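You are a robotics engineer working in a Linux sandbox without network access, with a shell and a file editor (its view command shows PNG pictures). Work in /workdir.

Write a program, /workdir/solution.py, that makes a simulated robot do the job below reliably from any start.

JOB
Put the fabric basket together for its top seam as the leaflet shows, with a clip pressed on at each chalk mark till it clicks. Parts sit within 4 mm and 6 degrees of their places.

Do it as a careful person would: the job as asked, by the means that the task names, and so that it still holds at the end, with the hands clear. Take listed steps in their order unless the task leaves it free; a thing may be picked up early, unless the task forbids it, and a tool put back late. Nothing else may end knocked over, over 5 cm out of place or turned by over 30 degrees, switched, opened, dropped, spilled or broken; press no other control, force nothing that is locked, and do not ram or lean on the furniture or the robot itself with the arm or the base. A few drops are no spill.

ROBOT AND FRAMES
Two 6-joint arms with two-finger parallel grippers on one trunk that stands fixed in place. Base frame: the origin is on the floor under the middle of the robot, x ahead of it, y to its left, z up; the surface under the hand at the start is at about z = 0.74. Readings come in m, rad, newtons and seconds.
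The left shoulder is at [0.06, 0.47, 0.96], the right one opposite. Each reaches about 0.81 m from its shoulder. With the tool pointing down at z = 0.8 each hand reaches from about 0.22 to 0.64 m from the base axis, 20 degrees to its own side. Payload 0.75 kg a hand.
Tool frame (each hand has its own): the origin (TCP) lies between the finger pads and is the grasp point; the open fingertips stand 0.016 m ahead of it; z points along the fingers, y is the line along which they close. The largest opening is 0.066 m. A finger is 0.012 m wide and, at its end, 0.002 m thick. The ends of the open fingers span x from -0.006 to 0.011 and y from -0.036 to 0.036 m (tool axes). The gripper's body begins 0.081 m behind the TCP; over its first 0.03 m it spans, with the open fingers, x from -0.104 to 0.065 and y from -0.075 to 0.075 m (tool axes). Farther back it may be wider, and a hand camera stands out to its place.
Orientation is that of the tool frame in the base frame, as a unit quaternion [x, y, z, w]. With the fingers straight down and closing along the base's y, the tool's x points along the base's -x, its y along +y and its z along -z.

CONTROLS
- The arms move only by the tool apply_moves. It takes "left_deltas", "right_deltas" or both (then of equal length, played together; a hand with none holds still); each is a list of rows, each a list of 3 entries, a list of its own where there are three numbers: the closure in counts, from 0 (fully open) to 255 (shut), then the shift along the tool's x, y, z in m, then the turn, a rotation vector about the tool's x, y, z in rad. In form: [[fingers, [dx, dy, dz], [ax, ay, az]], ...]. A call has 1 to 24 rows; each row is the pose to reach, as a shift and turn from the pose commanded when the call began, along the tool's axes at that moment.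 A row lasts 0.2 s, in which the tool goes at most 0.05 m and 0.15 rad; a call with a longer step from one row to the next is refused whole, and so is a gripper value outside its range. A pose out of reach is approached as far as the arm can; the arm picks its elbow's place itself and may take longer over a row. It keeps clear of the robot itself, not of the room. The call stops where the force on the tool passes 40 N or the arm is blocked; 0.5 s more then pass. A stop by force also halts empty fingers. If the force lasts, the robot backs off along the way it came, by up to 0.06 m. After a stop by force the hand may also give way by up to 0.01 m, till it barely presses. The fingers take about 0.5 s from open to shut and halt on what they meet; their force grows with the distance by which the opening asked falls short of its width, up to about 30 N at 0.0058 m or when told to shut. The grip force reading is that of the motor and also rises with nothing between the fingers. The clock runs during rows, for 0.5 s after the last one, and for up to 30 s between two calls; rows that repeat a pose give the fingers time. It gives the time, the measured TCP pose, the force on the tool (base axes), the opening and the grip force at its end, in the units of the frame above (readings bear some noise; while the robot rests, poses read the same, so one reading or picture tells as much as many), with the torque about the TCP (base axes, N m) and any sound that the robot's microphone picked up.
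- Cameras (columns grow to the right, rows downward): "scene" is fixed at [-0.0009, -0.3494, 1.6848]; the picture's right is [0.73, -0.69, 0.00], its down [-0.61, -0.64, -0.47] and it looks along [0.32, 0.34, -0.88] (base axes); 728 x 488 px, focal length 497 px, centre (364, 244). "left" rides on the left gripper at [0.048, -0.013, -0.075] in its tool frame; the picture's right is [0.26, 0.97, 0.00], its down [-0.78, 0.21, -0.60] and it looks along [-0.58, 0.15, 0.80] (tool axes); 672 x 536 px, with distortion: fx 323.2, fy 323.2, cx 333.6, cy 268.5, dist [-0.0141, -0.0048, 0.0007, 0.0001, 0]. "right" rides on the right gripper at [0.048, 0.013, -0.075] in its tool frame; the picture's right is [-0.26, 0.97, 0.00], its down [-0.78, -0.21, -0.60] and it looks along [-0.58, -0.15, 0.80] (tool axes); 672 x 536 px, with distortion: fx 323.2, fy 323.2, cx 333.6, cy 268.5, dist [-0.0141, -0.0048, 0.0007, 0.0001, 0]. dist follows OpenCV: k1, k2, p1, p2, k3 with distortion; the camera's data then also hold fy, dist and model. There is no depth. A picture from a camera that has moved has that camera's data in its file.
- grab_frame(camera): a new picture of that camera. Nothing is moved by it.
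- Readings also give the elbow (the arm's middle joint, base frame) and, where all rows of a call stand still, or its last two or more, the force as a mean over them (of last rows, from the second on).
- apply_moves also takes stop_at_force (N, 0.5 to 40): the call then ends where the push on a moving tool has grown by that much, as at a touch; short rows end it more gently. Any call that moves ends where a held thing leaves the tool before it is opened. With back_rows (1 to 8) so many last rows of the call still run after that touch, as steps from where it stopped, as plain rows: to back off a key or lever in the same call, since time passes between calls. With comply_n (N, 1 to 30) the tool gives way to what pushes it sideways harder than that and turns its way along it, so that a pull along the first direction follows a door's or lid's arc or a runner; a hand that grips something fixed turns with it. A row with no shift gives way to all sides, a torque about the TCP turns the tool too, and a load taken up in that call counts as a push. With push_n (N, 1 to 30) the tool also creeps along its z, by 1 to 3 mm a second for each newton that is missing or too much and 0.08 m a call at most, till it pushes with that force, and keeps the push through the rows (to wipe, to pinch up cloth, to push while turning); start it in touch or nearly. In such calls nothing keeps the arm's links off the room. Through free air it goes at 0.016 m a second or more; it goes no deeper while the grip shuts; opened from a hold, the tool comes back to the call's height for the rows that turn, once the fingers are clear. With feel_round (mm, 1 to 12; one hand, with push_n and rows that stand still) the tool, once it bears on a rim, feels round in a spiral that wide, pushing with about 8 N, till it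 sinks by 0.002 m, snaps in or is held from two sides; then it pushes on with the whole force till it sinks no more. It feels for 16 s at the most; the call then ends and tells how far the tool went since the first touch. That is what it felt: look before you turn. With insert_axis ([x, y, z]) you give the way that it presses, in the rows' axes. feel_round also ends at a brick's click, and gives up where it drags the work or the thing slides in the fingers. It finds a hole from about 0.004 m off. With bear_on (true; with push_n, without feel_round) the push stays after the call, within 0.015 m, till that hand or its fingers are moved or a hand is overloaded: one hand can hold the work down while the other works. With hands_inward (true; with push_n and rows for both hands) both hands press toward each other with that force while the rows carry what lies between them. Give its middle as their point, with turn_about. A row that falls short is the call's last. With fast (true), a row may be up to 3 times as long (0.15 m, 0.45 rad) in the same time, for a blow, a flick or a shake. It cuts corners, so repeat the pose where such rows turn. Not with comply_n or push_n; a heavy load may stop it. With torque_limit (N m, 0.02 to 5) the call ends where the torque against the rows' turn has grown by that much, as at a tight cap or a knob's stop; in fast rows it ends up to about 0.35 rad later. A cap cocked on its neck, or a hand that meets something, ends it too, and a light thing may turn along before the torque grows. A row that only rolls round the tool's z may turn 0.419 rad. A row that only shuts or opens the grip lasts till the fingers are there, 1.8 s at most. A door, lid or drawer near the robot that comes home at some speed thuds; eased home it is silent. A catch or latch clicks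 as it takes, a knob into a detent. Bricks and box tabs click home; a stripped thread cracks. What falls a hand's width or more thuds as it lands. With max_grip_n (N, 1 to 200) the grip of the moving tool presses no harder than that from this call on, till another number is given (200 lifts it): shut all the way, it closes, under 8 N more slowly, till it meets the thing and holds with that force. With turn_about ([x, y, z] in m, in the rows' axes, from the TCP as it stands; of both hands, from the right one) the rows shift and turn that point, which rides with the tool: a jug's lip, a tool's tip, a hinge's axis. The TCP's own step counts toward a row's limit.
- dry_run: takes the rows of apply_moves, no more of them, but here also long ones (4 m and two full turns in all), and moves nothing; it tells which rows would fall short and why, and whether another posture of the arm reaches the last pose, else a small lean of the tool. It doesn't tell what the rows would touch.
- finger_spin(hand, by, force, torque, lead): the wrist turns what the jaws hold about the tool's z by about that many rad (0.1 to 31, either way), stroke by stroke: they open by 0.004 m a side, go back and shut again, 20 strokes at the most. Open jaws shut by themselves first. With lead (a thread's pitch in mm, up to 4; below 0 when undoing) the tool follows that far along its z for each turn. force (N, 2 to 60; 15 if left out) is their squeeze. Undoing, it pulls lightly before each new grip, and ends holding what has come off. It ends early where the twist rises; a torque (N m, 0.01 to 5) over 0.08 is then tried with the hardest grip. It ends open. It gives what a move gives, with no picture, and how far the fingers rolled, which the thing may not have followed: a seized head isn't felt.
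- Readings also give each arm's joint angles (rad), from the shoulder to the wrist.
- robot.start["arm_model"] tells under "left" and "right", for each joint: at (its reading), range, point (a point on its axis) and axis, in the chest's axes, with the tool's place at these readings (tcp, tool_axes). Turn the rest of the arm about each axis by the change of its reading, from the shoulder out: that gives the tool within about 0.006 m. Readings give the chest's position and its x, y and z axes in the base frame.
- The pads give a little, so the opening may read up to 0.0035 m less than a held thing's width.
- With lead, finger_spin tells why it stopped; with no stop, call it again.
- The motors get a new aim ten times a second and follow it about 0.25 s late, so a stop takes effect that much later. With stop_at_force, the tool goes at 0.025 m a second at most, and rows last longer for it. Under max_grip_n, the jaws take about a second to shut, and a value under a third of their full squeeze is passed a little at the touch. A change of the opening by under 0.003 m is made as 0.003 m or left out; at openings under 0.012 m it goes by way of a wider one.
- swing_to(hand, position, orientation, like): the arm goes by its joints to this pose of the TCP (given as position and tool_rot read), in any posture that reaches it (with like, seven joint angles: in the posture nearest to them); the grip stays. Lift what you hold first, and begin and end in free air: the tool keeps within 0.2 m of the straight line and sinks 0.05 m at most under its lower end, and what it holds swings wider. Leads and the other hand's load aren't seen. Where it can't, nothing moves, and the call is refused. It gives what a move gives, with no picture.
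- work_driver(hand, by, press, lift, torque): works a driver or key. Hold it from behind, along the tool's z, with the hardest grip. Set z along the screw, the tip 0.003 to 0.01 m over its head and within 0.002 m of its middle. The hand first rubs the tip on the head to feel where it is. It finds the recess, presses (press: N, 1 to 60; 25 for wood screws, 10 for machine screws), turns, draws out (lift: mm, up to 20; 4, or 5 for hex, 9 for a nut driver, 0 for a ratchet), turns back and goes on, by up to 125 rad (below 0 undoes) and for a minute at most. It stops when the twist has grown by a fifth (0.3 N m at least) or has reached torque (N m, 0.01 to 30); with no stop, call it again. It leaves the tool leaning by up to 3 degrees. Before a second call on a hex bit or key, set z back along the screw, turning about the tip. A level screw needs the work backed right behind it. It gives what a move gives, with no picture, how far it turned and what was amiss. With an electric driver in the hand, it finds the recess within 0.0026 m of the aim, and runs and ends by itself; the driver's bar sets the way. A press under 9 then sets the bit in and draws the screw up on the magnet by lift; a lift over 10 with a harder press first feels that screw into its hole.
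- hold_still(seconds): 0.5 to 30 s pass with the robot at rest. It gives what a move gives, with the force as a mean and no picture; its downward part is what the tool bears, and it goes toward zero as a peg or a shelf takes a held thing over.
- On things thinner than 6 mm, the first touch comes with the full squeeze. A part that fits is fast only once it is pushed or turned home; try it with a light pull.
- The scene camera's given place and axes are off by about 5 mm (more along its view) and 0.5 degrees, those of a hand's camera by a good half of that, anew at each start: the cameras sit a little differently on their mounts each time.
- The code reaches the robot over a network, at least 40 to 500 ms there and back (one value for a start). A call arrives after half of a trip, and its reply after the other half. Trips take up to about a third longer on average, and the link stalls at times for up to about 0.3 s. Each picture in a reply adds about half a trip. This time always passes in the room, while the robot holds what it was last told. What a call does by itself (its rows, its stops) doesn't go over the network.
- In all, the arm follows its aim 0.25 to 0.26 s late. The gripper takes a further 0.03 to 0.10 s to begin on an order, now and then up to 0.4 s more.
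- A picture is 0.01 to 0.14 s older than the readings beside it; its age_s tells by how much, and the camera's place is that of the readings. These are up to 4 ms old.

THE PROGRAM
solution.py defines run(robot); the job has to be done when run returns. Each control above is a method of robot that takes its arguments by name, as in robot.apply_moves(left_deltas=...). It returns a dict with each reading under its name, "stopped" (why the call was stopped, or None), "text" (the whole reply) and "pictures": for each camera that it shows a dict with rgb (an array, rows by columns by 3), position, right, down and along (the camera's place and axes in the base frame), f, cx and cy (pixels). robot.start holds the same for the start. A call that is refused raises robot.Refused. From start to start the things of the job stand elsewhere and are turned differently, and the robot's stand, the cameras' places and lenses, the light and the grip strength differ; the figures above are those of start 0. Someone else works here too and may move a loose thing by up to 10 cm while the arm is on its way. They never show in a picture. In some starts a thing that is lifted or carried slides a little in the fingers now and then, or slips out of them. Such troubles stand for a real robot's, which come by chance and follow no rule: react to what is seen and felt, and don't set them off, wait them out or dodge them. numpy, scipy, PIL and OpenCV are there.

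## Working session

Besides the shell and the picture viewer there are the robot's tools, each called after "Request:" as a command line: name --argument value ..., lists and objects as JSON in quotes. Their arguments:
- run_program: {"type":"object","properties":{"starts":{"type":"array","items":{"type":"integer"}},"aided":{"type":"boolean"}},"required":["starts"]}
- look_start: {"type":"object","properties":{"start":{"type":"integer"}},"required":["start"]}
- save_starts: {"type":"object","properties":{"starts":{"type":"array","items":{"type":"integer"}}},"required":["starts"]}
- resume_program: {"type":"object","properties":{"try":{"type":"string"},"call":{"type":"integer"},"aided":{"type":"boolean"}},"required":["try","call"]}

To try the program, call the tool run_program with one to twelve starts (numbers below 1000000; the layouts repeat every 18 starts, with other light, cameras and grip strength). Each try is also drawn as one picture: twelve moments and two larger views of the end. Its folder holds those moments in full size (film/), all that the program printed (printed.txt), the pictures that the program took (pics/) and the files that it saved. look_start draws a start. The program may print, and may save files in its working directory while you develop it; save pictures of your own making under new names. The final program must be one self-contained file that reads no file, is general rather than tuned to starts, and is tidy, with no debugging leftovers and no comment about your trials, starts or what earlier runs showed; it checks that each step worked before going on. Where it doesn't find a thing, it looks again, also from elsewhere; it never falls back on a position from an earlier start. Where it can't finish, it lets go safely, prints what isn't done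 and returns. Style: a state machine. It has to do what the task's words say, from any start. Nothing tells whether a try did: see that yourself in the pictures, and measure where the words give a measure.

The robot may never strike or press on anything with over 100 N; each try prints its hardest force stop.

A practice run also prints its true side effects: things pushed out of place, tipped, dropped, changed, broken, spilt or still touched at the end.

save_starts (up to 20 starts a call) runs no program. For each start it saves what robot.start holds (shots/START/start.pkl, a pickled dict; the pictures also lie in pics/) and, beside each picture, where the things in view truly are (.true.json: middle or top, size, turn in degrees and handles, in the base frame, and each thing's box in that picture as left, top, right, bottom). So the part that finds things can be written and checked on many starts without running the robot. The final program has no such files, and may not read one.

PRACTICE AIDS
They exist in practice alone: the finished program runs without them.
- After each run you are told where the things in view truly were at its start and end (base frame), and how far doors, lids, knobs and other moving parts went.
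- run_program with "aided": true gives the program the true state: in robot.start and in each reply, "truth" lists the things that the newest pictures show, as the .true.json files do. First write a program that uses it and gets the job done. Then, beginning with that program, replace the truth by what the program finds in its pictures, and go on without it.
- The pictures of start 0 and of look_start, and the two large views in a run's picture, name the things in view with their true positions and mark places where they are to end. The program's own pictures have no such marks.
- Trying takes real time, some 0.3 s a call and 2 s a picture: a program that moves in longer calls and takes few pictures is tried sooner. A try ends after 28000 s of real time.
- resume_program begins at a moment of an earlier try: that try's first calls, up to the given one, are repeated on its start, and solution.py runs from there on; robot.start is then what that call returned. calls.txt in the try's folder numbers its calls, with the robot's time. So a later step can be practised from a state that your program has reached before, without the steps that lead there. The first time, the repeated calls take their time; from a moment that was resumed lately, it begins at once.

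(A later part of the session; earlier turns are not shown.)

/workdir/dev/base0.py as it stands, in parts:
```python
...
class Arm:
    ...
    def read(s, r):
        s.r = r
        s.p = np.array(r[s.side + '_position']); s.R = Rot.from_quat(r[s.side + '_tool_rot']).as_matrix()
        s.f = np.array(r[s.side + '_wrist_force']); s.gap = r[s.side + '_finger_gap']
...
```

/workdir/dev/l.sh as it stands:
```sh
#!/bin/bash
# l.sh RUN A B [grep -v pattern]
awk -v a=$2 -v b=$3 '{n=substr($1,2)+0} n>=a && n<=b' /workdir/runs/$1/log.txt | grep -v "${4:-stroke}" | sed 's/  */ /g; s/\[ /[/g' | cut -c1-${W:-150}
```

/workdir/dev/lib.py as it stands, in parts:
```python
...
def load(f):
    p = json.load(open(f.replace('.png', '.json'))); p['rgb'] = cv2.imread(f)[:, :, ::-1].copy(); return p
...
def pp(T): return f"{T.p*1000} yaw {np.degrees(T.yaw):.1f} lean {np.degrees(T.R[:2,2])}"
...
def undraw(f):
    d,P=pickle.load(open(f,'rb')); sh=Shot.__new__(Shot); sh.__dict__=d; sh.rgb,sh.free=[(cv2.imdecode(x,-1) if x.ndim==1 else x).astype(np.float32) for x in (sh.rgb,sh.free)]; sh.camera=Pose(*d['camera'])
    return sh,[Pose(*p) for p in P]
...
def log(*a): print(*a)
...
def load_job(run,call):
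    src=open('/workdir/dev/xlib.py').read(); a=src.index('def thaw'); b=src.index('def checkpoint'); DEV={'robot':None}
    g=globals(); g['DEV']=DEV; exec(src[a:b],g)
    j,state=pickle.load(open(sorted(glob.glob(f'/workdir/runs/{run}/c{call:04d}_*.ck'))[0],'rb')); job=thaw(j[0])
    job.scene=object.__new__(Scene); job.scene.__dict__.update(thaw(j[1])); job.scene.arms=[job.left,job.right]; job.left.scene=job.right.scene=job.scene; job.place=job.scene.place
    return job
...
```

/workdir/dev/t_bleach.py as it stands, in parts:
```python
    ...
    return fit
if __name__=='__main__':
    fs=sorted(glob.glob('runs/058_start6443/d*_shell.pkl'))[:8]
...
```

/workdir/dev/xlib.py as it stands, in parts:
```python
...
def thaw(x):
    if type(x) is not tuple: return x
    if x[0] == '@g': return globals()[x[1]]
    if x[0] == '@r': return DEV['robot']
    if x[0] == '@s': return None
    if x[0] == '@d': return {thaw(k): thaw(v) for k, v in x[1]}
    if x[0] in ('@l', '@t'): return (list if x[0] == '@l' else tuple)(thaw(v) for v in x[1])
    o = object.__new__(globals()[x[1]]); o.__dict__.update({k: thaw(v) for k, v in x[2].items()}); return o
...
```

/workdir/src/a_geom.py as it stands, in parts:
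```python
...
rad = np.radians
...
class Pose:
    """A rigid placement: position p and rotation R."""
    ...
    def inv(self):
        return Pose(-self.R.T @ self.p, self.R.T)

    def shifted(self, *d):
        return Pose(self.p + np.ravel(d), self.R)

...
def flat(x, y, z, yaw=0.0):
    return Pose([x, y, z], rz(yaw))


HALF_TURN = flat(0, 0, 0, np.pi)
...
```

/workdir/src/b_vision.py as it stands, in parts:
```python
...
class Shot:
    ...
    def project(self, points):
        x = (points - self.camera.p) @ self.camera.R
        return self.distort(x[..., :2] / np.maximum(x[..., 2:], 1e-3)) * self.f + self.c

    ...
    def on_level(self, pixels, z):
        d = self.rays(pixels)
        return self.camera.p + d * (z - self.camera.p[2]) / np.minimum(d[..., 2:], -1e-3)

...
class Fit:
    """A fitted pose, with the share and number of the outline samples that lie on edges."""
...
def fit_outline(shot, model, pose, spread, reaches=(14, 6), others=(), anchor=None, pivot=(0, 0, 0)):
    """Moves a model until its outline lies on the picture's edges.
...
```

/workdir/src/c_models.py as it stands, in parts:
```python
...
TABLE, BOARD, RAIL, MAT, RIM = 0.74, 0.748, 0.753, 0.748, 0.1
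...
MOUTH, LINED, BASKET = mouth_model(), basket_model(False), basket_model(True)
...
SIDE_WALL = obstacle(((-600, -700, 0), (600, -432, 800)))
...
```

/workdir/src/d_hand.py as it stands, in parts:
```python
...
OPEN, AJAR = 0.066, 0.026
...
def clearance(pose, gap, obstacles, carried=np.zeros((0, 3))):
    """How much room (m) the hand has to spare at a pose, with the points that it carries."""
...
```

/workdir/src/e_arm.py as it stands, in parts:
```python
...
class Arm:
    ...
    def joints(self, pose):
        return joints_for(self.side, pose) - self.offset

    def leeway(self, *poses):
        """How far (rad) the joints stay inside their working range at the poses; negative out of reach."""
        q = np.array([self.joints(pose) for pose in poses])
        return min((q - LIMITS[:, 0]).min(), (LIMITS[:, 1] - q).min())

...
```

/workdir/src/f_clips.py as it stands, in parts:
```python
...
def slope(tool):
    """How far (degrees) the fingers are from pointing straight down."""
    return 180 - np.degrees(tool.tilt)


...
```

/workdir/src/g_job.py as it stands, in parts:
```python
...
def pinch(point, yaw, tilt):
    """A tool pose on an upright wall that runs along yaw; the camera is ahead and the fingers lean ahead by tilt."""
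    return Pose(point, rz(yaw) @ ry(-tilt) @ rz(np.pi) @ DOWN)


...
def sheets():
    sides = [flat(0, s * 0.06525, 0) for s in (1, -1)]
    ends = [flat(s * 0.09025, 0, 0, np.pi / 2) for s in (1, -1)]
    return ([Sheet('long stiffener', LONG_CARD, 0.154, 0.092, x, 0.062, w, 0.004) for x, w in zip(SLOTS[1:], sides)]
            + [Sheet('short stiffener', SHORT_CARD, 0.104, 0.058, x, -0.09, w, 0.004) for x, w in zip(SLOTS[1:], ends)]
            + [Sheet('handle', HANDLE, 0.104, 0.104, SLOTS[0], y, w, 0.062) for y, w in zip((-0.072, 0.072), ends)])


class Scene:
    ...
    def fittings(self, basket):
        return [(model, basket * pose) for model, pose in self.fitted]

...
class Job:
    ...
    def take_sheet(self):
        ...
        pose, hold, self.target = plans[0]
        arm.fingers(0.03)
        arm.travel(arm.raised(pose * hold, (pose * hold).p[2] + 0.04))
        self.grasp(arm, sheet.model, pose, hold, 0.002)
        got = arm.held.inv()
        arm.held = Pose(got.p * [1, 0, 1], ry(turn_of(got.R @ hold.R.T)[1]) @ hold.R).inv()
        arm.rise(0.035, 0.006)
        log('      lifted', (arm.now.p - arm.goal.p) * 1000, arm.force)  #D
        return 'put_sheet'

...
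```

View /workdir/v/a.png

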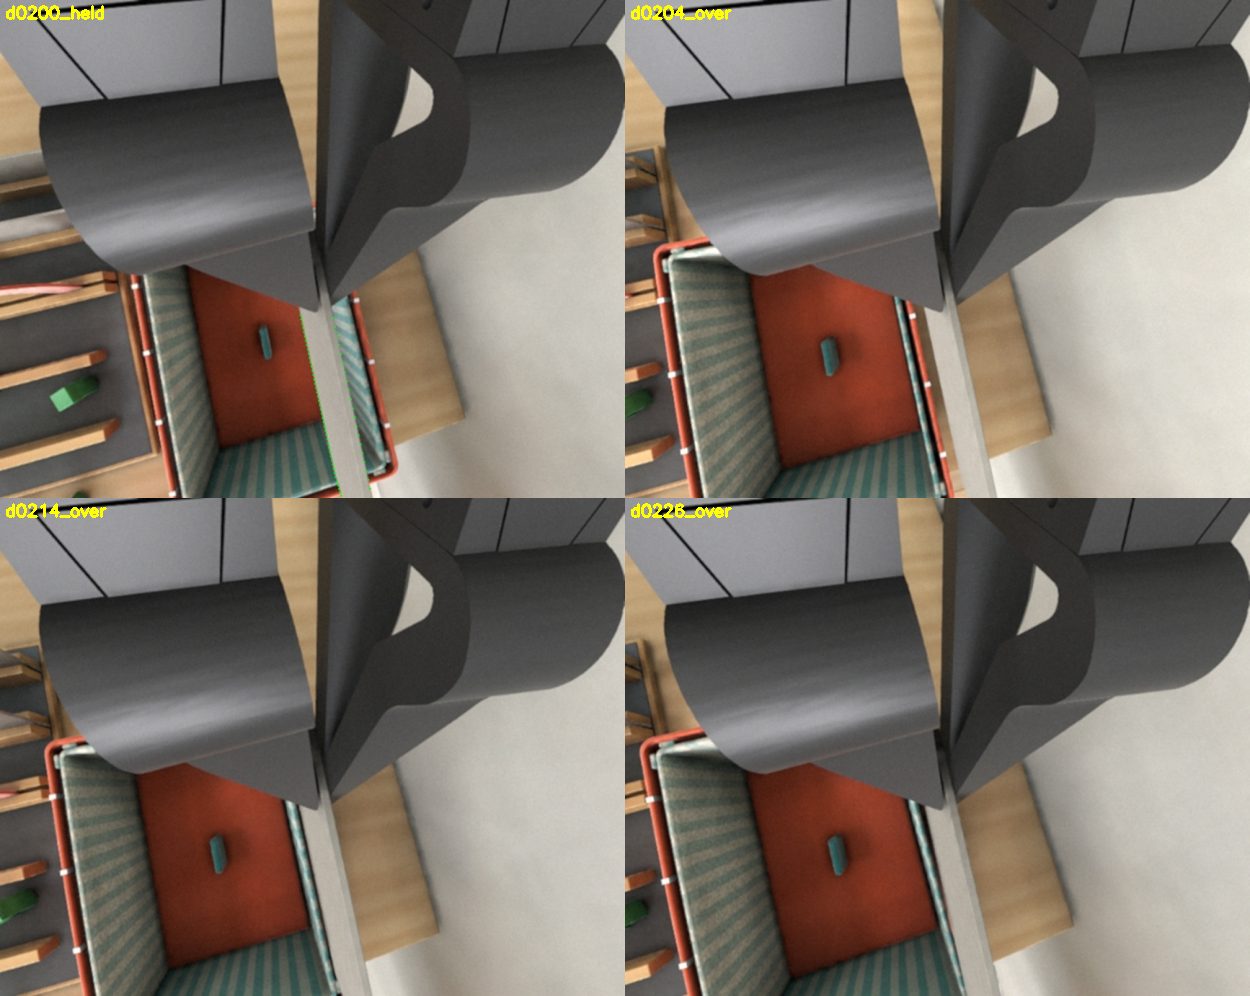

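```bash
cd /workdir && W=130 dev/l.sh 062_start7116 287 440 "step\|STATE\|in hand" ; sed -n 1,313p src/e_arm.py
```

```text
[287] locate shell 0 0.98 194 [439.89 -463.25 741.41] yaw -1.7 lean [-0.36 0.16]
[289] basket 1.00 126 [0.49 0.63 0.41] rot [-0.11 -0.18 0.29]
[290] stroke [-0.03 0.96 -0.19] [1.31 -3.81 0.51]
[291] stroke [0.21 1.35 0.21] [-2.81 0.29 -0.7 ]
[292] stroke [0.08 0.02 0.28] [-3.27 0.49 -4.59]
[293] gap 0.84 21 [0.5 3. -0. ]
[294] stroke [0. -0.93 0.05] [-2.64 0.1 -2.94]
[295] stroke [0.17 -0.73 0.33] [-0.88 2. -5.01]
[296] stroke [0.02 0.97 0.02] [2.02 1.64 2.58]
[297] stroke [-0.07 0.9 -0.19] [-3.95 -2.08 3.12]
[298] gap 0.01 0 [0. -0.5 0. ]
[298] miss [2.77 0.9 -3.64]
[299] stroke [-0.34 -0.04 0.15] [-0.18 -2.11 0.92]
[300] gap 0.00 0 [-0. -0.25 0. ]
[300] miss [1.85 -0.04 -2.5 ]
[301] sink [-0.89 0.17 -0.94] [1.86 6.41 -2.29] [1.7 -0.3 2.4]
[312] gap 0.56 0 [2. 2.5 0. ]
[312] SETBACK in lower_sheet: the long stiffener has missed its gap
[315] basket 1.00 122 [2.82 2.9 2.41] rot [-0.06 -0.42 0.11]
[316] stroke [-0.09 0.25 -0.05] [-0.64 -0.65 1.08]
[317] gap 0.83 18 [0.25 3. 0. ]
[318] stroke [-0.17 1.65 -0.01] [-0.59 -4.17 -4.18]
[319] stroke [0.07 -0.25 -0.13] [-0.53 0.03 -4.23]
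[320] gap 0.33 0 [-0.25 2.25 0. ]
[320] miss [3.24 -0.25 -3.43]
[321] sink [0.1 0.3 -0.04] [2.25 -0.25 2.58] [0.3 -0.2 3.7]
[332] gap 0.79 0 [0.5 2.5 -0. ]
[332] SETBACK in lower_sheet: the long stiffener has missed its gap
[335] basket 0.99 120 [-1.09 2.92 0.74] rot [-0.09 -0.23 0.04]
[336] stroke [0.27 0.58 -0.09] [2.65 0.92 1.78]
[337] stroke [-0.25 0.14 0. ] [-2.24 -4.76 -5.62]
[338] gap 0.78 17 [0.25 -0.25 0. ]
[339] stroke [-0.17 -0.22 0.3 ] [0.54 3.37 -4.71]
[340] stroke [-0.38 0.24 -0.32] [1.12 -4.95 0.71]
[341] stroke [-0.11 -0.12 0.28] [0.91 -2.66 -0.98]
[342] gap 0.23 0 [0.25 -2.75 0. ]
[342] miss [2.63 -0.12 -2.08]
[343] sink [-0.25 0.9 0.1 ] [1.02 0.73 1.55] [1.3 -0.8 3.1]
[355] gap 0.79 0 [0. -1.5 0. ]
[355] SETBACK in lower_sheet: the long stiffener has missed its gap
[358] locate shell 0 0.91 172 [441.16 -463.86 741.98] yaw -1.2 lean [-0.34 -0.08]
[360] basket 1.00 122 [0.4 0.58 0.97] rot [-0.01 -0.18 0.08]
[361] stroke [-0.46 1.52 0.15] [-3.33 -2.73 -2.66]
[362] stroke [0.33 -1.54 -0.33] [0.4 3.46 -5.52]
[363] stroke [0.35 -0.67 0.22] [1.32 1.26 2.65]
[364] stroke [0.02 0.42 -0.11] [-2.92 -2.66 0.96]
[365] gap 0.82 9 [0. -0.5 0. ]
[366] stroke [0.14 1. 0.16] [-0.15 1.5 1.93]
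[367] stroke [-0.11 0.43 -0.5 ] [-0.29 -6.39 1.4 ]
[368] stroke [-0.11 -0.69 -0.26] [1.34 -2.31 -2.55]
[369] stroke [0.15 -0.03 0.14] [-0.57 1.66 -2.07]
[370] gap 0.82 0 [2.75 0.25 -0. ]
[370] miss [3.5 -0.03 -2.54]
[371] sink [-0.71 0.25 -0.16] [0.5 0.36 2.75] [-0.8 0.5 1.9]
[385] gap 0.80 0 [0.75 -1.25 -0. ]
[385] SETBACK in lower_sheet: the long stiffener has missed its gap
[388] basket 1.00 121 [1.13 -0.27 0.94] rot [0.14 -0.2 0.02]
[389] stroke [0.14 -0.96 0.16] [1.04 -1.32 3.64]
[390] stroke [-0.21 0.77 0.23] [-0.93 -1.43 4.06]
[391] stroke [-0.08 0.23 -0.31] [-1.37 2.68 -0.12]
[392] gap 0.84 7 [-0.5 -0.25 0. ]
[393] stroke [0.07 -0.64 -0.17] [-3.53 0.4 -5.02]
[394] stroke [0.2 0.05 -0.35] [0.79 0.11 -1.61]
[395] stroke [-0.23 1.93 0.2 ] [-2.66 0. 3.28]
[396] stroke [-0.32 -1.36 -0.02] [0.91 0.28 -1.25]
[397] gap 0.78 0 [2.5 0.75 0. ]
[397] miss [1.94 -1.36 -3.06]
[398] stroke [0.24 0.17 -0.33] [-1.19 0.18 -1.4 ]
[399] stroke [-0.04 -0.76 0.07] [2.85 0.12 -1.52]
[400] stroke [-0.06 0.35 0.16] [5.02 -0.11 0.32]
[401] gap 0.29 0 [3. 1.5 0. ]
[401] miss [2.8 0.35 -2.46]
[402] sink [0.29 1.91 -0.37] [0.64 0.15 -2.19] [1.3 0.3 2.2]
[413] gap 0.07 0 [1.75 1.75 0. ]
[413] SETBACK in lower_sheet: the long stiffener has missed its gap
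[416] basket 1.00 122 [2.23 -0.76 0.77] rot [0.15 -0.19 0.57]
[417] stroke [-0.04 -1.13 -0.28] [-0.6 -1.67 -1.77]
[418] stroke [0.07 0.22 -0.02] [-2.38 -1.79 0.54]
[419] gap 0.87 2 [-0.5 2.75 -0. ]
[420] stroke [0.38 0.18 0.34] [-2.1 1.51 -3.94]
[421] stroke [-0.33 0.18 -0.1 ] [-1.49 -2.53 1.93]
[422] gap 0.05 0 [2.25 0.5 0. ]
[422] miss [1.9 0.18 -3.34]
[423] sink [-1.41 -0.08 0.04] [1.18 2.61 -3.27] [1.3 0.1 2.7]


# ---------------------------------------------------------------- the arms

SHOULDER = {'left': np.array([0.06, 0.47, 0.96]), 'right': np.array([0.06, -0.47, 0.96])}
SENSE = {'left': np.array([-1, 1, 1, -1, 1, -1]), 'right': np.ones(6)}  # the robot's sign for each joint
FLANGE = np.array([[0, 0, 1], [0, 1, 0], [-1, 0, 0.0]])
UPPER, ELBOW_OFFSET, FOREARM, HAND = 0.3, 0.0596, 0.3, 0.1997
LIMITS = np.array([[-2.9, 2.9], [-1.7, 1.15], [0.55, 3.0], [-2.0, 2.0], [0.3, 2.12], [-2.96, 2.96]])
STICKING = np.array([0.0026, 0.0102, 0.0078, 0.004, 0.0037, 0.003])  # rad that an aim must lead a joint to move it
STIFFNESS = np.array([300, 300, 300, 100, 100, 100])  # N m / rad


def joints_for(side, pose):
    """The six joint angles for a tool pose; a pose too far away gives a stretched elbow."""
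    w = pose.p - HAND * pose.R[:, 2] - SHOULDER[side]
    swing, r = np.arctan2(w[1], w[0]), np.hypot(w[0], w[1])
    link, kink = np.hypot(ELBOW_OFFSET, UPPER), np.arctan2(ELBOW_OFFSET, UPPER)
    bend = np.arccos(np.clip((w @ w - link ** 2 - FOREARM ** 2) / (2 * link * FOREARM), -1, 1))
    lift = np.arctan2(r, w[2]) - np.arctan2(FOREARM * np.sin(bend), link + FOREARM * np.cos(bend)) - kink
    M = (rz(swing) @ ry(lift + bend + kink - np.pi / 2)).T @ pose.R @ FLANGE.T
    return np.array([swing, lift, bend + kink, np.arctan2(M[1, 0], -M[2, 0]),
                     np.arccos(np.clip(M[0, 0], -1, 1)), np.arctan2(M[0, 1], M[0, 2])])


def pose_at(side, q):
    upper, fore = rz(q[0]) @ ry(q[1]), rz(q[0]) @ ry(q[1] + q[2] - np.pi / 2)
    R = fore @ rx(q[3]) @ ry(q[4]) @ rx(q[5]) @ FLANGE
    return Pose(SHOULDER[side] + upper @ [ELBOW_OFFSET, 0, UPPER] + FOREARM * fore[:, 0] + HAND * R[:, 2], R)


class Setback(Exception):
    """A step didn't work out."""


class Blocked(Setback):
    """A move was out of reach or was stopped on its way."""


class Astray(Setback):
    """The basket isn't seen where it stood."""


class Arm:
    """One arm. Poses are true ones: the joints' offsets are learned from what its camera sees."""

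    def __init__(self, robot, side, scene):
        self.robot, self.side, self.scene = robot, side, scene
        self.offset = np.zeros(6)
        self.mount, self.glimpses, self.sightings = None, [], []
        self.grip, self.gentle, self.load, self.held, self.heard = 0, False, None, None, ''
        self.take(robot.start)
        self.restart()
        self.balance = white_balance(robot.start['pictures'][side], side)
        self.learn_mount(robot.start['pictures'][side])

    def call(self, control, **arguments):
        try:
            return getattr(self.robot, control)(**arguments)
        except self.robot.Refused as refusal:
            self.want = self.aim - self.bias
            raise Blocked(str(refusal)) from refusal

    def take(self, reply):
        read = Pose(reply[self.side + '_position'], Rotation.from_quat(reply[self.side + '_tool_rot']).as_matrix())
        self.q = joints_for(self.side, read)
        self.gap = reply[self.side + '_finger_gap']
        self.force = np.array(reply[self.side + '_wrist_force'])
        self.heard += str(reply.get('heard') or '')

    def restart(self):
        """Takes the measured joints as the commanded ones."""
        self.want, self.aim = self.q.copy(), self.q.copy()
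        self.way, self.bias, self.biases = np.zeros(6), np.zeros(6), []

    @property
    def now(self):
        return pose_at(self.side, self.q + self.offset)

    @property
    def goal(self):
        return pose_at(self.side, self.want + self.offset)

    def joints(self, pose):
        return joints_for(self.side, pose) - self.offset

    def leeway(self, *poses):
        """How far (rad) the joints stay inside their working range at the poses; negative out of reach."""
        q = np.array([self.joints(pose) for pose in poses])
        return min((q - LIMITS[:, 0]).min(), (LIMITS[:, 1] - q).min())

    def room(self, pose, obstacles):
        """The room to spare around the hand, the elbow and the load, which may droop."""
        q = self.joints(pose)
        elbow = SHOULDER[self.side] + rz(q[0]) @ ry(q[1]) @ [0, 0, UPPER]
        carried = pose.inv()(elbow + 0.035 * np.vstack([np.eye(3), -np.eye(3)]))
        if self.load:
            load = self.held(self.load.P[::len(self.load.P) // 150 + 1])
            carried = np.vstack([carried, load - 0.2 * np.outer(np.linalg.norm(load, axis=1), pose.R[2])])
        return clearance(pose, round(self.gap, 3), obstacles, carried)

    # ------------------------------------------------------------ moving

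    def aims_for(self, path):
        """The aims that make the joints follow a path: each leads its joint by the friction's share."""
        aims = []
        for q in path:
            self.way = np.clip(self.way + (q - self.want) / 0.001, -1, 1)
            self.want = q
            aims.append(q + self.bias + STICKING * self.way)
        return aims

    def send(self, aims, **options):
        """Plays joint aims, one a row; steps that are too long for a row are split."""
        path, last = [], self.aim
        for q in aims:
            far, angle = pose_at(self.side, last).apart(pose_at(self.side, q))
            n = int(max(far / 0.045, angle / 0.135, np.abs(q - last).max() / 0.2)) + 1
            path += [last + (q - last) * (i + 1) / n for i in range(n)]
            last = q
        for first in range(0, len(path), 24):
            part = path[first:first + 24]
            back = pose_at(self.side, self.aim).inv()
            steps = [back * pose_at(self.side, q) for q in part]
            rows = [[self.grip, s.p.tolist(), turn_of(s.R).tolist()] for s in steps]
            reply = self.call('apply_moves', **{self.side + '_deltas': rows}, **options)
            self.take(reply)
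            DEV.setdefault('moves', []).append((DEV['robot'].n, self.side, np.array([self.aim] + part), self.q, self.force, self.grip, self.want))  #D
            self.aim = part[-1]
            if reply['stopped']:
                self.restart()
                raise Blocked(reply['stopped'])
            if 'out of reach' in reply['text'] or np.abs(self.q - self.aim).max() > 0.1:
                self.restart()
                self.swing(self.raised(self.goal, self.goal.p[2] + 0.02))
                raise Blocked('the arm has fallen short')

    def swing(self, pose):
        """Goes to a pose by the joints. This also sets the commanded pose anew, and bends the elbow the usual way."""
        self.restart()
        q = self.joints(pose)
        read = pose_at(self.side, q)
        self.take(self.call('swing_to', hand=self.side, position=read.p.tolist(),
                            orientation=Rotation.from_matrix(read.R).as_quat().tolist(),
                            like=np.insert(q * SENSE[self.side], 2, 0).tolist()))
        self.want = self.aim = q

    def straight(self, start, pose, step):
        if self.leeway(pose) < min(-0.05, self.leeway(start)):
            raise Blocked('out of reach')
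        far, angle = start.apart(pose)
        n = int(max(far, 0.25 * angle) / step) + 1
        return [self.joints(start.toward(pose, (i + 1) / n)) for i in range(n)]

    def line(self, *poses, step=0.02, **options):
        """Straight moves through the poses, with at most `step` metres a row."""
        path = sum((self.straight(a, b, step) for a, b in zip((self.goal,) + poses, poses)), [])
        self.send(self.aims_for(path), **options)

    def raised(self, pose, height):
        """The pose at a height or above it, drawn toward the shoulder where reach demands it."""
        high = pose.shifted(0, 0, max(0, height - pose.p[2]))
        inward = unit((SHOULDER[self.side] - pose.p) * [1, 1, 0])
        need = min(0, self.leeway(pose))
        options = (high.shifted(inward * d) for d in np.arange(0, 0.2, 0.005))
        return max(options, key=lambda p: min(need, self.leeway(p)))

    def rise(self, by, step=0.008):
        self.line(self.raised(self.goal, self.goal.p[2] + by), step=step)

    def travel(self, pose, step=0.035):
        """Up to the lowest height that is free, across by the joints and down again."""
        start, obstacles = self.goal, self.scene.obstacles(self)
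        for height in np.arange(min(start.p[2], pose.p[2]), 1.07, 0.015):
            ends = self.raised(start, height), self.raised(pose, height)
            a, b = self.joints(ends[0]), self.joints(ends[1])
            n = int(max(ends[0].apart(ends[1])[0], 0.27 * np.abs(a - b).max()) / step) + 1
            across = [a + (b - a) * i / n for i in range(n + 1)]
            if all(self.room(pose_at(self.side, q + self.offset), obstacles) > 0.015 for q in across):
                break
        up, down = self.straight(start, ends[0], step), self.straight(ends[1], pose, step)
        aims = self.aims_for(up)
        if self.biases:
            self.bias = min(self.biases, key=lambda known: np.abs(known[0] - down[-1]) @ [2, 2, 2, 1, 1, 0.3])[1]
        self.send(aims + self.aims_for(across[1:] + down))

    def arrive(self, pose, point=(0, 0, 0), within=0.001, weights=np.diag([1, 1, 0.6]), rise=0.02, tries=3):
        """Comes down onto a pose by a short stroke, which friction lets repeat well, till `point` is on its place."""
        q, top = self.joints(pose), self.raised(pose, pose.p[2] + rise)
        onward = np.where(self.joints(pose.shifted(0, 0, -0.01)) - q > -0.0005, 1, -1)
        run_up = onward * np.array([0.005, 0.003, 0.005, 0.008, 0.006, 0.012])
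        shoulder = np.eye(6)[1] * (onward[1] > 0) * np.clip(0.024 - (q - self.joints(top))[1], 0, 0.024)
        stroke = [self.joints(top.toward(pose, s)) - (1 - s) * run_up - (1 - s) ** 2 * shoulder
                  for s in (0, 0.22, 0.45, 0.67, 0.86, 1)]
        for gain in [0.85] + [0.55] * (tries - 1):
            self.send(self.aims_for(self.straight(self.goal, top, 0.02)[:-1] + stroke[:1] + stroke))
            now = self.now
            miss, twist = pose(point) - now(point), turn_of(pose.R @ now.R.T)
            log('      stroke', (weights @ miss) * 1000, twist * 1000)  #D
            there = np.linalg.norm(weights @ miss) < within and np.linalg.norm(twist) < 0.009
            if there or (miss[2] < -0.007 and self.force[2] > 9):
                break
            twist *= ramp(np.linalg.norm(twist), 0.002, 0.008)
            self.bias = self.bias + gain * (self.joints(pose.turned(turn(twist), pose(point)).shifted(miss)) - q)
        self.biases = [(q, self.bias)] + self.biases[:40]
        if np.linalg.norm(miss) > 0.006:
            self.bias, self.biases = np.zeros(6), []
            raise Blocked('something is in the way')

    def sink(self, *poses, step=0.002, **options):
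        """Goes down through the poses; a setback if the load stays behind."""
        self.line(*poses, step=step, **options)
        log('      sink', (self.now.p - self.goal.p) * 1000, turn_of(self.now.R @ self.goal.R.T) * 1000, self.force)  #D
        if self.now.apart(self.goal)[0] > 0.003 and self.force[2] > 5.5:
            raise Blocked('it does not go in')

    def press(self, *newtons):
        """Pushes straight down with one force after the other, a row each."""
        q = self.want + self.offset
        drop = np.array([self.goal.p[2] - pose_at(self.side, q + 1e-4 * e).p[2] for e in np.eye(6)])
        rest, = self.aims_for([self.want])
        self.send([rest + force * drop / 1e-4 / STIFFNESS for force in newtons])

    def fingers(self, gap):
        """Sets the opening; fingers that are hemmed in from outside draw back, so that they lift nothing."""
        grip = int(round(255 * (1 - gap / OPEN)))
        if gap > 0:
            self.load = self.held = None
        if grip != self.grip:
            self.grip = grip
            self.send([self.aim] * 2, **({'max_grip_n': 200} if self.gentle else {}))
            self.gentle = False
            if self.gap < gap - 0.002:
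                log('  HEMMED', gap, self.gap)  #D
                self.fingers(max(self.gap - 0.004, 0))

    def close_on(self, thickness):
        """Shuts the fingers in small steps, so that they don't knock what they meet."""
        gaps = np.r_[thickness + np.array([0.0101, 0.0067, 0.0033, 0]), 0, 0]
        rows = [[int(round(255 * (1 - gap / OPEN))), [0, 0, 0], [0, 0, 0]] for gap in gaps]
        self.grip = 255
        self.take(self.call('apply_moves', **{self.side + '_deltas': rows}))

    def squeeze(self, newtons):
        """Limits the grip's force till the fingers move next."""
        self.gentle = True
        self.send([self.aim] * 2, max_grip_n=newtons)

    @property
    def holding(self):
        return self.load is not None and self.gap > 0.0006

    # ------------------------------------------------------------ looking

    def look(self):
        picture = self.call('grab_frame', camera=self.side)['pictures'][self.side]
        if self.gap > 0.064 and len(self.glimpses) < 7:
            self.learn_mount(picture)
        shot = Shot(picture, self.now * self.mount, self.balance)
        shot.q = self.q
        hide_fingers(shot, self.now, self.gap)
        return shot

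    @property
    def calibrated(self):
        return len(self.sightings) > 2

    def learn_mount(self, picture):
        """In the mean of several pictures the room is blurred, while the open fingers stay sharp."""
        self.glimpses.append(picture['rgb'])
        self.mount = find_mount(dict(picture, rgb=np.mean(self.glimpses, 0, np.float32)), self.side)
        log('  mount', self.side, (self.mount.p - camera_mount(self.side).p) * 1000)  #D

    def learn(self, shot, pose, level, height, name):
        """Refits the joints' offsets to all sightings of upright things, which stood still under one name."""
        seen = shot.camera.inv() * pose * Pose([0, 0, height])
        self.sightings.append((name, level + height, shot.q, seen))

        def misses(offset):
            groups = {}
            for key, z, q, seen in self.sightings:
                groups.setdefault(key, []).append((pose_at(self.side, q + offset) * self.mount * seen, z))
            out = [offset / 0.025]
            for group in groups.values():
                yaw = group[0][0].yaw
                v = np.array([np.r_[T.p - [0, 0, z], T.R[:2, 2], wrap(T.yaw - yaw, np.pi)] for T, z in group])
                v -= np.median(v, 0) * [1, 1, 0, 0, 0, 1]
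                out.append((v / [0.001, 0.001, 0.001, 0.007, 0.007, 0.004]).ravel())
            return np.concatenate(out)

        self.offset = least_squares(misses, self.offset, loss='soft_l1', x_scale=0.01, max_nfev=15).x
        shot.camera = pose_at(self.side, shot.q + self.offset) * self.mount
        return shot.camera * seen * Pose([0, 0, -height])

    def view(self, point, distance, yaw, slant):
        """The tool pose that shows a point in the free part of the picture, looking along yaw, slant from upright."""
        R = rz(yaw) @ ry(rad(25) - slant) @ DOWN
        sight = unit(self.mount.R @ [0, -0.2, 1])
        return Pose(point - R @ (self.mount.p + distance * sight), R)

    def look_at(self, point, distance, swing=0.0, slant=25, screens=()):
        """Looks at a point past some screens, swung (degrees) from the shoulder's line of sight if there is room."""
        outward, obstacles = np.arctan2(*(point - SHOULDER[self.side])[1::-1]), self.scene.obstacles(self)
        changes = [(a, b, c) for a in range(-180, 180, 20) for b in range(-25, 40, 5) for c in (1, 1.25, 1.6)]
        for a, b, c in sorted(changes, key=lambda x: np.hypot(x[0] / 2, x[1]) + 45 * (x[2] - 1)):
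            pose = self.view(point, distance * c, outward + rad(swing + a), rad(slant + b))
            sight = np.linspace(point, pose(self.mount.p), 20)[2:]
            if any(model.depth_in(place.inv()(sight)).max() > -0.004 for model, place in screens):
                continue
            if self.leeway(pose, pose.shifted(0, 0, 0.02)) > 0.08 and self.room(pose, obstacles) > 0.018:
                self.travel(pose)
                return self.look()
        raise Blocked('there is no place to look from')
```

```bash
cd /workdir && cat > dev/t_opt.py <<'EOF'
exec(open('/workdir/dev/lib.py').read())
job=load_job('062_start7116',189); arm=job.right; sheet=job.scene.sheets[0]
print(pp(job.place['rack']), pp(job.place['shell']), np.degrees(arm.offset))
pose=job.place['rack']*sheet.in_rack; basket=job.place['shell']
obstacles = [(SIDE_WALL, flat(*job.place['rack'].p))]
rows=[]
for tilt, extra in product((-10,0, 10, 20, 28, 35), (0, 0.0008)):
    lead = 0.036 + (0.0018 + extra) * tilt * (sheet.height + 0.085) / 0.177
    along = max(sheet.length / 2 - lead, 0.02 - sheet.length / 2)
    hold = pinch([along, 0, sheet.height - 0.003], 0, rad(tilt))
    for (i,start), (j,wall) in product(enumerate((pose, pose * HALF_TURN)), enumerate((sheet.wall, sheet.wall * HALF_TURN))):
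        end = basket * wall * Pose([0, 0, RIM]) * hold
        ps=(start * hold, (start * hold).shifted(0, 0, 0.035), end.shifted(0, 0, 0.03), end.shifted(0, 0, max(0.02 - sheet.height, sheet.level - RIM)))
        r=[arm.leeway(p) for p in ps]
        rows.append((min(min(r),0.18)-(0.003+extra)*tilt,tilt,extra,round(along*1000),i,j,np.round(r,2),round(clearance(end,AJAR,obstacles),3), np.round(arm.joints(ps[1]),2), np.round(arm.joints(ps[2]),2)))
for r in sorted(rows,key=lambda r:-r[0])[:16]: print(f'{r[0]:.3f}',*r[1:])
EOF
python3 dev/t_opt.py; for r in runs/062_start*; do echo -n "$r rack "; grep -m1 "locate rack" $r/log.txt | awk '{print $7,$8,$9}' | tr '\n' ' '; grep -A12 "STATE take_sheet" $r/log.txt | grep grasp | sed 's/  */ /g; s/\[ /[/g' | awk '{printf "%s/%s ", $3, $9}'; echo; done
```

```text
[ 504.44 -198.88  740.  ] yaw 0.5 lean [0. 0.] [ 437.84 -461.35  740.33] yaw -0.9 lean [-0.04 -0.12] [-0.01  0.17  0.09  3.26 -0.52  1.62]
-0.133 35 0.0008 -50 0 1 [ 0.09  0.09 -0.    0.27] 0.02 [0.29 1.03 0.64 0.55 1.34 1.72] [-0.11  0.73  0.9  -0.12  2.12 -0.14]
-0.173 35 0 -22 0 1 [ 0.   -0.07  0.1   0.36] 0.02 [0.34 1.1  0.48 0.53 1.38 1.81] [-0.12  0.61  1.12 -0.12  2.02 -0.14]
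-0.263 35 0 -22 0 0 [ 0.   -0.07  0.2  -0.16] 0.023 [0.34 1.1  0.48 0.53 1.38 1.81] [-0.23 -0.26  2.32  0.21  0.5   2.71]
-0.283 35 0.0008 -50 0 0 [ 0.09  0.09  0.22 -0.15] 0.023 [0.29 1.03 0.64 0.55 1.34 1.72] [-0.25 -0.35  2.4   0.23  0.52  2.67]
-0.317 -10 0.0008 67 0 0 [-0.36 -0.36 -0.05 -0.05] 0.02 [ 0.66  1.22  0.19 -0.2   1.84  2.17] [-0.12  0.45  1.27 -0.07  1.6   3.01]
-0.317 -10 0.0008 67 0 1 [-0.36 -0.36  0.73  0.35] 0.023 [ 0.66  1.22  0.19 -0.2   1.84  2.17] [-0.2  -0.19  2.14 -0.02  1.03 -0.23]
-0.317 -10 0.0008 67 1 0 [-0.36 -0.36 -0.05 -0.05] 0.02 [ 0.39  1.19  0.19  0.11  1.69 -1.19] [-0.12  0.45  1.27 -0.07  1.6   3.01]
-0.317 -10 0.0008 67 1 1 [-0.36 -0.36  0.73  0.35] 0.023 [ 0.39  1.19  0.19  0.11  1.69 -1.19] [-0.2  -0.19  2.14 -0.02  1.03 -0.23]
-0.325 -10 0 59 0 0 [-0.36 -0.36 -0.05 -0.05] 0.02 [ 0.65  1.22  0.19 -0.2   1.84  2.16] [-0.12  0.42  1.32 -0.07  1.58  3.01]
-0.325 -10 0 59 0 1 [-0.36 -0.36  0.73  0.36] 0.023 [ 0.65  1.22  0.19 -0.2   1.84  2.16] [-0.2  -0.17  2.11 -0.02  1.03 -0.23]
-0.325 -10 0 59 1 0 [-0.36 -0.36 -0.05 -0.05] 0.02 [ 0.41  1.2   0.19  0.1   1.69 -1.18] [-0.12  0.42  1.32 -0.07  1.58  3.01]
-0.325 -10 0 59 1 1 [-0.36 -0.36  0.73  0.36] 0.023 [ 0.41  1.2   0.19  0.1   1.69 -1.18] [-0.2  -0.17  2.11 -0.02  1.03 -0.23]
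-0.354 28 0.0008 -32 0 0 [-0.1  -0.25  0.15 -0.04] 0.023 [0.36 1.17 0.3  0.4  1.5  1.89] [-0.22 -0.24  2.26  0.1   0.66  2.81]
-0.354 28 0.0008 -32 0 1 [-0.1  -0.25  0.21  0.48] 0.02 [0.36 1.17 0.3  0.4  1.5  1.89] [-0.12  0.55  1.17 -0.11  1.91 -0.14]
-0.355 0 0 41 0 0 [-0.36 -0.36 -0.03 -0.03] 0.021 [ 0.59  1.21  0.19 -0.06  1.74  2.12] [-0.14  0.25  1.58 -0.05  1.32  2.99]
-0.355 0 0 41 0 1 [-0.36 -0.36  0.89  0.6 ] 0.022 [ 0.59  1.21  0.19 -0.06  1.74  2.12] [-0.17 -0.01  1.92 -0.05  1.23 -0.18]
runs/062_start6367 rack [ 481.12 -266.8 [41./0.] [41./0.] [16./0.] [16./0.] [16./0.] [16./0.] 
runs/062_start6443 rack [ 466.28 -284.42 [41./0.] [41./0.] [16./0.] [16./0.] [16./0.] [16./0.] 
runs/062_start7002 rack [ 402.65 -202.95 [41./0.] [41./0.] [16./0.] [16./0.] [16./0.] [16./0.] 
runs/062_start7021 rack [ 415.59 -201.26 [41./0.] [41./0.] [16./0.] [16./0.] [16./0.] [16./0.] 
runs/062_start7040 rack [ 453.43 -276.6 [41./0.] [41./0.] [16./0.] [16./0.] [16./0.] [16./0.] 
runs/062_start7059 rack [ 412.62 -209.31 [41./0.] [41./0.] [16./0.] [16./0.] [16./0.] [16./0.] 
runs/062_start7078 rack [ 505.8 -202.89 [5./-31.26] [-22./-54.13] [16./0.] [16./0.] [16./0.] [16./0.] 
runs/062_start7097 rack [ 511.86 -204.68 [5./-31.26] [-50./-54.13] [16./0.] [-13.08/0. [16./0.] [16./0.] 
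runs/062_start7116 rack [ 518.39 -212.02 [-11./-31.26] [-50./-54.13] 
runs/062_start7135 rack [ 400.62 -214.65 [41./0.] [41./0.] [16./0.] [16./0.] [16./0.] [16./0.] 
runs/062_start7154 rack [ 416.16 -220.66 [41./0.] [41./0.] [16./0.] [16./0.] [16./0.] [16./0.] 
runs/062_start7173 rack [ 446.88 -280.14 [41./0.] [41./0.] [16./0.] [16./0.] [16./0.] [16./0.] 
```

```bash
cd /workdir && cat > dev/t_track.py <<'EOF'
exec(open('/workdir/dev/lib.py').read())
import re
def events(run):
    out=[]; state=None; ck=None
    for l in open(f'runs/{run}/log.txt'):
        n=int(l[1:l.index(']')])
        if 'STATE' in l: state=l.split()[2]; ck=n
        m=re.search(r'gap (\d\.\d+) (\d+) \[(.*)\]',l)
        if m: out.append((n,state,ck,float(m[1]),int(m[2]),np.array(m[3].split(),float)))
    return out
def job_at(run,ck,state):
    src=open('/workdir/dev/xlib.py').read(); a=src.index('def thaw'); b=src.index('def checkpoint')
    g=globals(); g['DEV']={'robot':None}; exec(src[a:b],g)
    j,state=pickle.load(open(f'/workdir/runs/{run}/c{ck:04d}_{state}.ck','rb')); job=thaw(j[0])
    job.scene=object.__new__(Scene); job.scene.__dict__.update(thaw(j[1])); job.scene.arms=[job.left,job.right]; job.left.scene=job.right.scene=job.scene; job.place=job.scene.place
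    return job
if __name__=='__main__':
  for run in sys.argv[1:]:
    print(run); last=None
    for n,state,ck,share,count,shift in events(run):
        job=job_at(run,ck,state); sheet=job.scene.sheets[0]; sh,(card,rim)=undraw(f'runs/{run}/d{n:04d}_over.pkl'); sh.maps={}
        prior=rim*Pose(-job.target.R@shift/1000)
        others=job.scene.fittings(prior)+[(sheet.model,card)]
        spot=job.target([sheet.length/2-0.0006*slope(job.right.held),0,RIM])
        fit=max((fit_outline(sh,BASKET,prior,(far,far,0.002,0.008,0.008,5*far),r,others) for far,r in ((0.0015,(4,)),(0.004,(10,5)))),key=Fit.merit)
        # compare along the ray: where the fitted spot projects, on the prior's rim level
        p=prior.inv()(sh.on_level(sh.project(fit.pose(spot)),prior(spot)[2]))-spot
        o=(job.target.R.T@p)*1000
        if state=='put_sheet' and ck!=last: print(f'\n {sheet.name[:5]} {slope(job.right.held):2.0f} {n}',end=': '); last=ck
        print(f'[{share:.2f} {count:3d} {shift[1]:5.2f} | {fit.share:.2f} {o[1]:5.2f}]',end=' ',flush=True)
    print()
EOF
timeout 570 python3 dev/t_track.py 062_start7116 062_start7097 062_start7078 062_start7021 062_start6443
```

```text
062_start7116

 long  20 170: [0.81 122  0.25 | 0.83  0.57] [0.98   0 -0.00 | 0.88  0.06] [0.12   0  0.75 | 0.88 -0.07] 
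 long  35 204: [0.81 135 -0.75 | 0.80 -0.04] [0.80   0 -1.50 | 0.93  0.42] [0.59   0  1.00 | 0.95 -0.23] [0.53   0  1.75 | 0.84  0.15] 
 long  35 232: [0.80 130 -0.25 | 0.99  0.22] [0.00   0  0.25 | 1.00  0.90] [0.00   0 -0.25 | 0.96  3.28] 
 long  20 269: [0.83  26  2.75 | 0.78 -1.55] [0.77   0  2.50 | 0.96 -3.27] [0.78   0  3.00 | 0.93 -3.00] 
 long  21 293: [0.84  21  3.00 | 0.97 -0.09] [0.01   0 -0.50 | 0.98 -3.15] [0.00   0 -0.25 | 0.98 -2.74] [0.56   0  2.50 | 0.91 -3.23] 
 long  20 317: [0.83  18  3.00 | 0.98 -0.12] [0.33   0  2.25 | 0.98 -3.15] [0.79   0  2.50 | 0.92 -3.23] 
 long  20 338: [0.78  17 -0.25 | 0.97  0.26] [0.23   0 -2.75 | 0.95  0.03] [0.79   0 -1.50 | 0.94  0.42] 
 long  19 365: [0.82   9 -0.50 | 0.77 -0.85] [0.82   0  0.25 | 0.98  0.10] [0.80   0 -1.25 | 0.74  0.47] 
 long  19 392: [0.84   7 -0.25 | 0.96  0.46] [0.78   0  0.75 | 0.93  0.39] [0.29   0  1.50 | 1.00  1.83] [0.07   0  1.75 | 0.78  0.26] 
 long  18 419: [0.87   2  2.75 | 0.80 -0.64] [0.05   0  0.50 | 0.90 -0.08] [0.83   0  2.25 | 0.85 -0.64] 
062_start7097

 long  20 172: [0.79 195 -0.25 | 0.89 -0.23] [0.85  29  0.00 | 0.93 -0.46] [0.86  31  0.25 | 0.93  0.15] [0.86  45  1.25 | 0.95 -0.24] 
 long  35 213: [0.80 153 -0.50 | 0.85  0.04] [0.75   0  1.75 | 0.96  1.71] [0.00   0  0.00 | 0.96  0.78] 
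 short  0 244: [0.79 189  0.25 | 0.79  0.41] [0.83 117 -0.25 | 0.79 -0.37] [0.84 103  0.50 | 0.88  1.27] 
 short 20 277: [0.80 150 -0.50 | 0.82 -0.85] [0.79   0 -2.50 | 0.96  0.35] [0.63   0 -1.75 | 0.89  0.39] 
 handl  0 312: [0.80 215  0.50 | 0.86  0.13] [0.80 118 -0.25 | 0.85 -0.45] [0.81 121  0.00 | 0.86 -0.11] [0.80 120  0.00 | 0.87 -0.05] [0.82 108  0.00 | 0.89  0.18] 
 handl  0 351: [0.78 157 -1.00 | 0.81 -0.62] [0.77  90  0.25 | 0.96  0.64] [0.81 111 -1.00 | 0.89 -0.61] 
062_start7078

 long  20 143: [0.77 191 -0.50 | 0.88 -0.39] [0.88  28  0.00 | 0.93  0.03] [0.89  43  1.75 | 0.98 -0.03] 
 long  35 177: [0.77 190 -1.00 | 0.86 -0.84] [0.83   0  1.00 | 0.86  0.88] [0.81   0  1.00 | 0.74  1.49] 
 short  0 208: [0.80 175  0.50 | 0.74  0.32] [0.81 118  0.00 | 0.69 -0.13] [0.84 109 -0.00 | 0.82  0.22] 
 short  0 243: [0.81 130  0.25 | 0.67 -0.41] [0.76  59 -0.00 | 0.89  0.12] [0.80  93 -0.50 | 0.90  0.05] 
 handl  0 276: [0.81 215 -0.25 | 0.89 -0.31] [0.82 117  0.00 | 0.93 -0.09] [0.83 110  0.25 | 0.94  0.31] 
 handl  0 311: [0.80 149 -0.25 | 0.77 -0.01] [0.77  87  0.25 | 0.96  0.43] [0.80 110 -0.50 | 0.95 -0.38] 
062_start7021

 long   0 154: [0.79 162  0.25 | 0.90  0.57] [0.81 119 -0.25 | 0.83 -0.71] [0.84 102  0.75 | 0.88  0.35] 
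 long   0 187: [0.77 121 -0.50 | 0.64 -1.46] [0.79  10 -0.00 | 0.71 -0.94] [0.73  30 -0.25 | 0.89  0.37] 
 short  0 219: [0.81 179  0.00 | 0.81 -0.30] [0.81 115  0.00 | 0.75 -0.15] [0.85 111  0.00 | 0.84 -0.12] 
 short  4 235: [0.75 133 -0.50 | 0.81 -0.77] [0.77  84  0.00 | 0.85 -0.16] [0.85 103 -0.00 | 0.88  0.65] 
 short  0 266: [0.79 124  0.25 | 0.94  0.23] [0.77  82 -0.00 | 0.91  0.23] [0.63 100 -1.00 | 0.87 -0.62] 
 handl  0 298: [0.82 207 -0.50 | 0.87 -0.84] [0.82 123  0.00 | 0.88 -0.18] [0.84 110 -0.00 | 0.89 -0.08] 
 handl  0 326: [0.80 150 -0.25 | 0.94 -0.05] [0.76  64 -0.25 | 0.96  0.25] [0.84 113 -0.25 | 0.92 -0.20] 
 handl  2 348: [0.80 151  0.00 | 0.71 -0.99] [0.76  50  0.00 | 0.90 -0.08] [0.83 111 -0.25 | 0.92 -0.32] 
 handl  1 372: [0.81 143  0.50 | 0.69 -0.67] [0.74  52 -0.25 | 0.89 -0.38] [0.82 110 -0.25 | 0.94 -0.27] 
 handl  1 395: [0.81 136  0.75 | 0.73 -0.40] [0.76  46 -0.50 | 0.94 -0.55] [0.76  48  0.00 | 0.91  0.03] [0.81  82 -0.50 | 0.92 -0.12] 
062_start6443

 long   0 165: [0.73 131  0.00 | 0.83  0.61] [0.77  85  0.50 | 0.77  0.68] [0.77  81 -0.25 | 0.80  0.16] [0.74 105  0.25 | 0.88  0.12] 
 long   0 203: [0.76 127 -0.50 | 0.94 -0.11] [0.68  36  0.50 | 0.87  0.59] [0.71  71 -0.25 | 0.72  0.37] 
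 short  0 234: [0.81 193  0.25 | 0.72  1.35] [0.82 118  0.25 | 0.75  0.56] [0.85 107  0.25 | 0.87  0.87] 
 short  0 266: [0.78 128 -0.00 | 0.96  0.34] [0.73  60  0.00 | 0.80  0.20] [0.79  88 -0.00 | 0.90  0.62] 
 handl  0 301: [0.80 203  0.00 | 0.79 -0.22] [0.82 120  0.00 | 0.87 -0.04] [0.85 110  0.50 | 0.89  0.42] 
 handl  0 335: [0.75 147 -0.25 | 0.85  0.03] [0.71  56  0.00 | 0.74  0.35] [0.78 113 -1.25 | 0.77 -1.03] 
 handl  0 356: [0.75 151 -0.25 | 0.92  0.02] [0.72  69  0.25 | 0.80  0.13] [0.78 104 -0.25 | 0.73 -0.28] 
```

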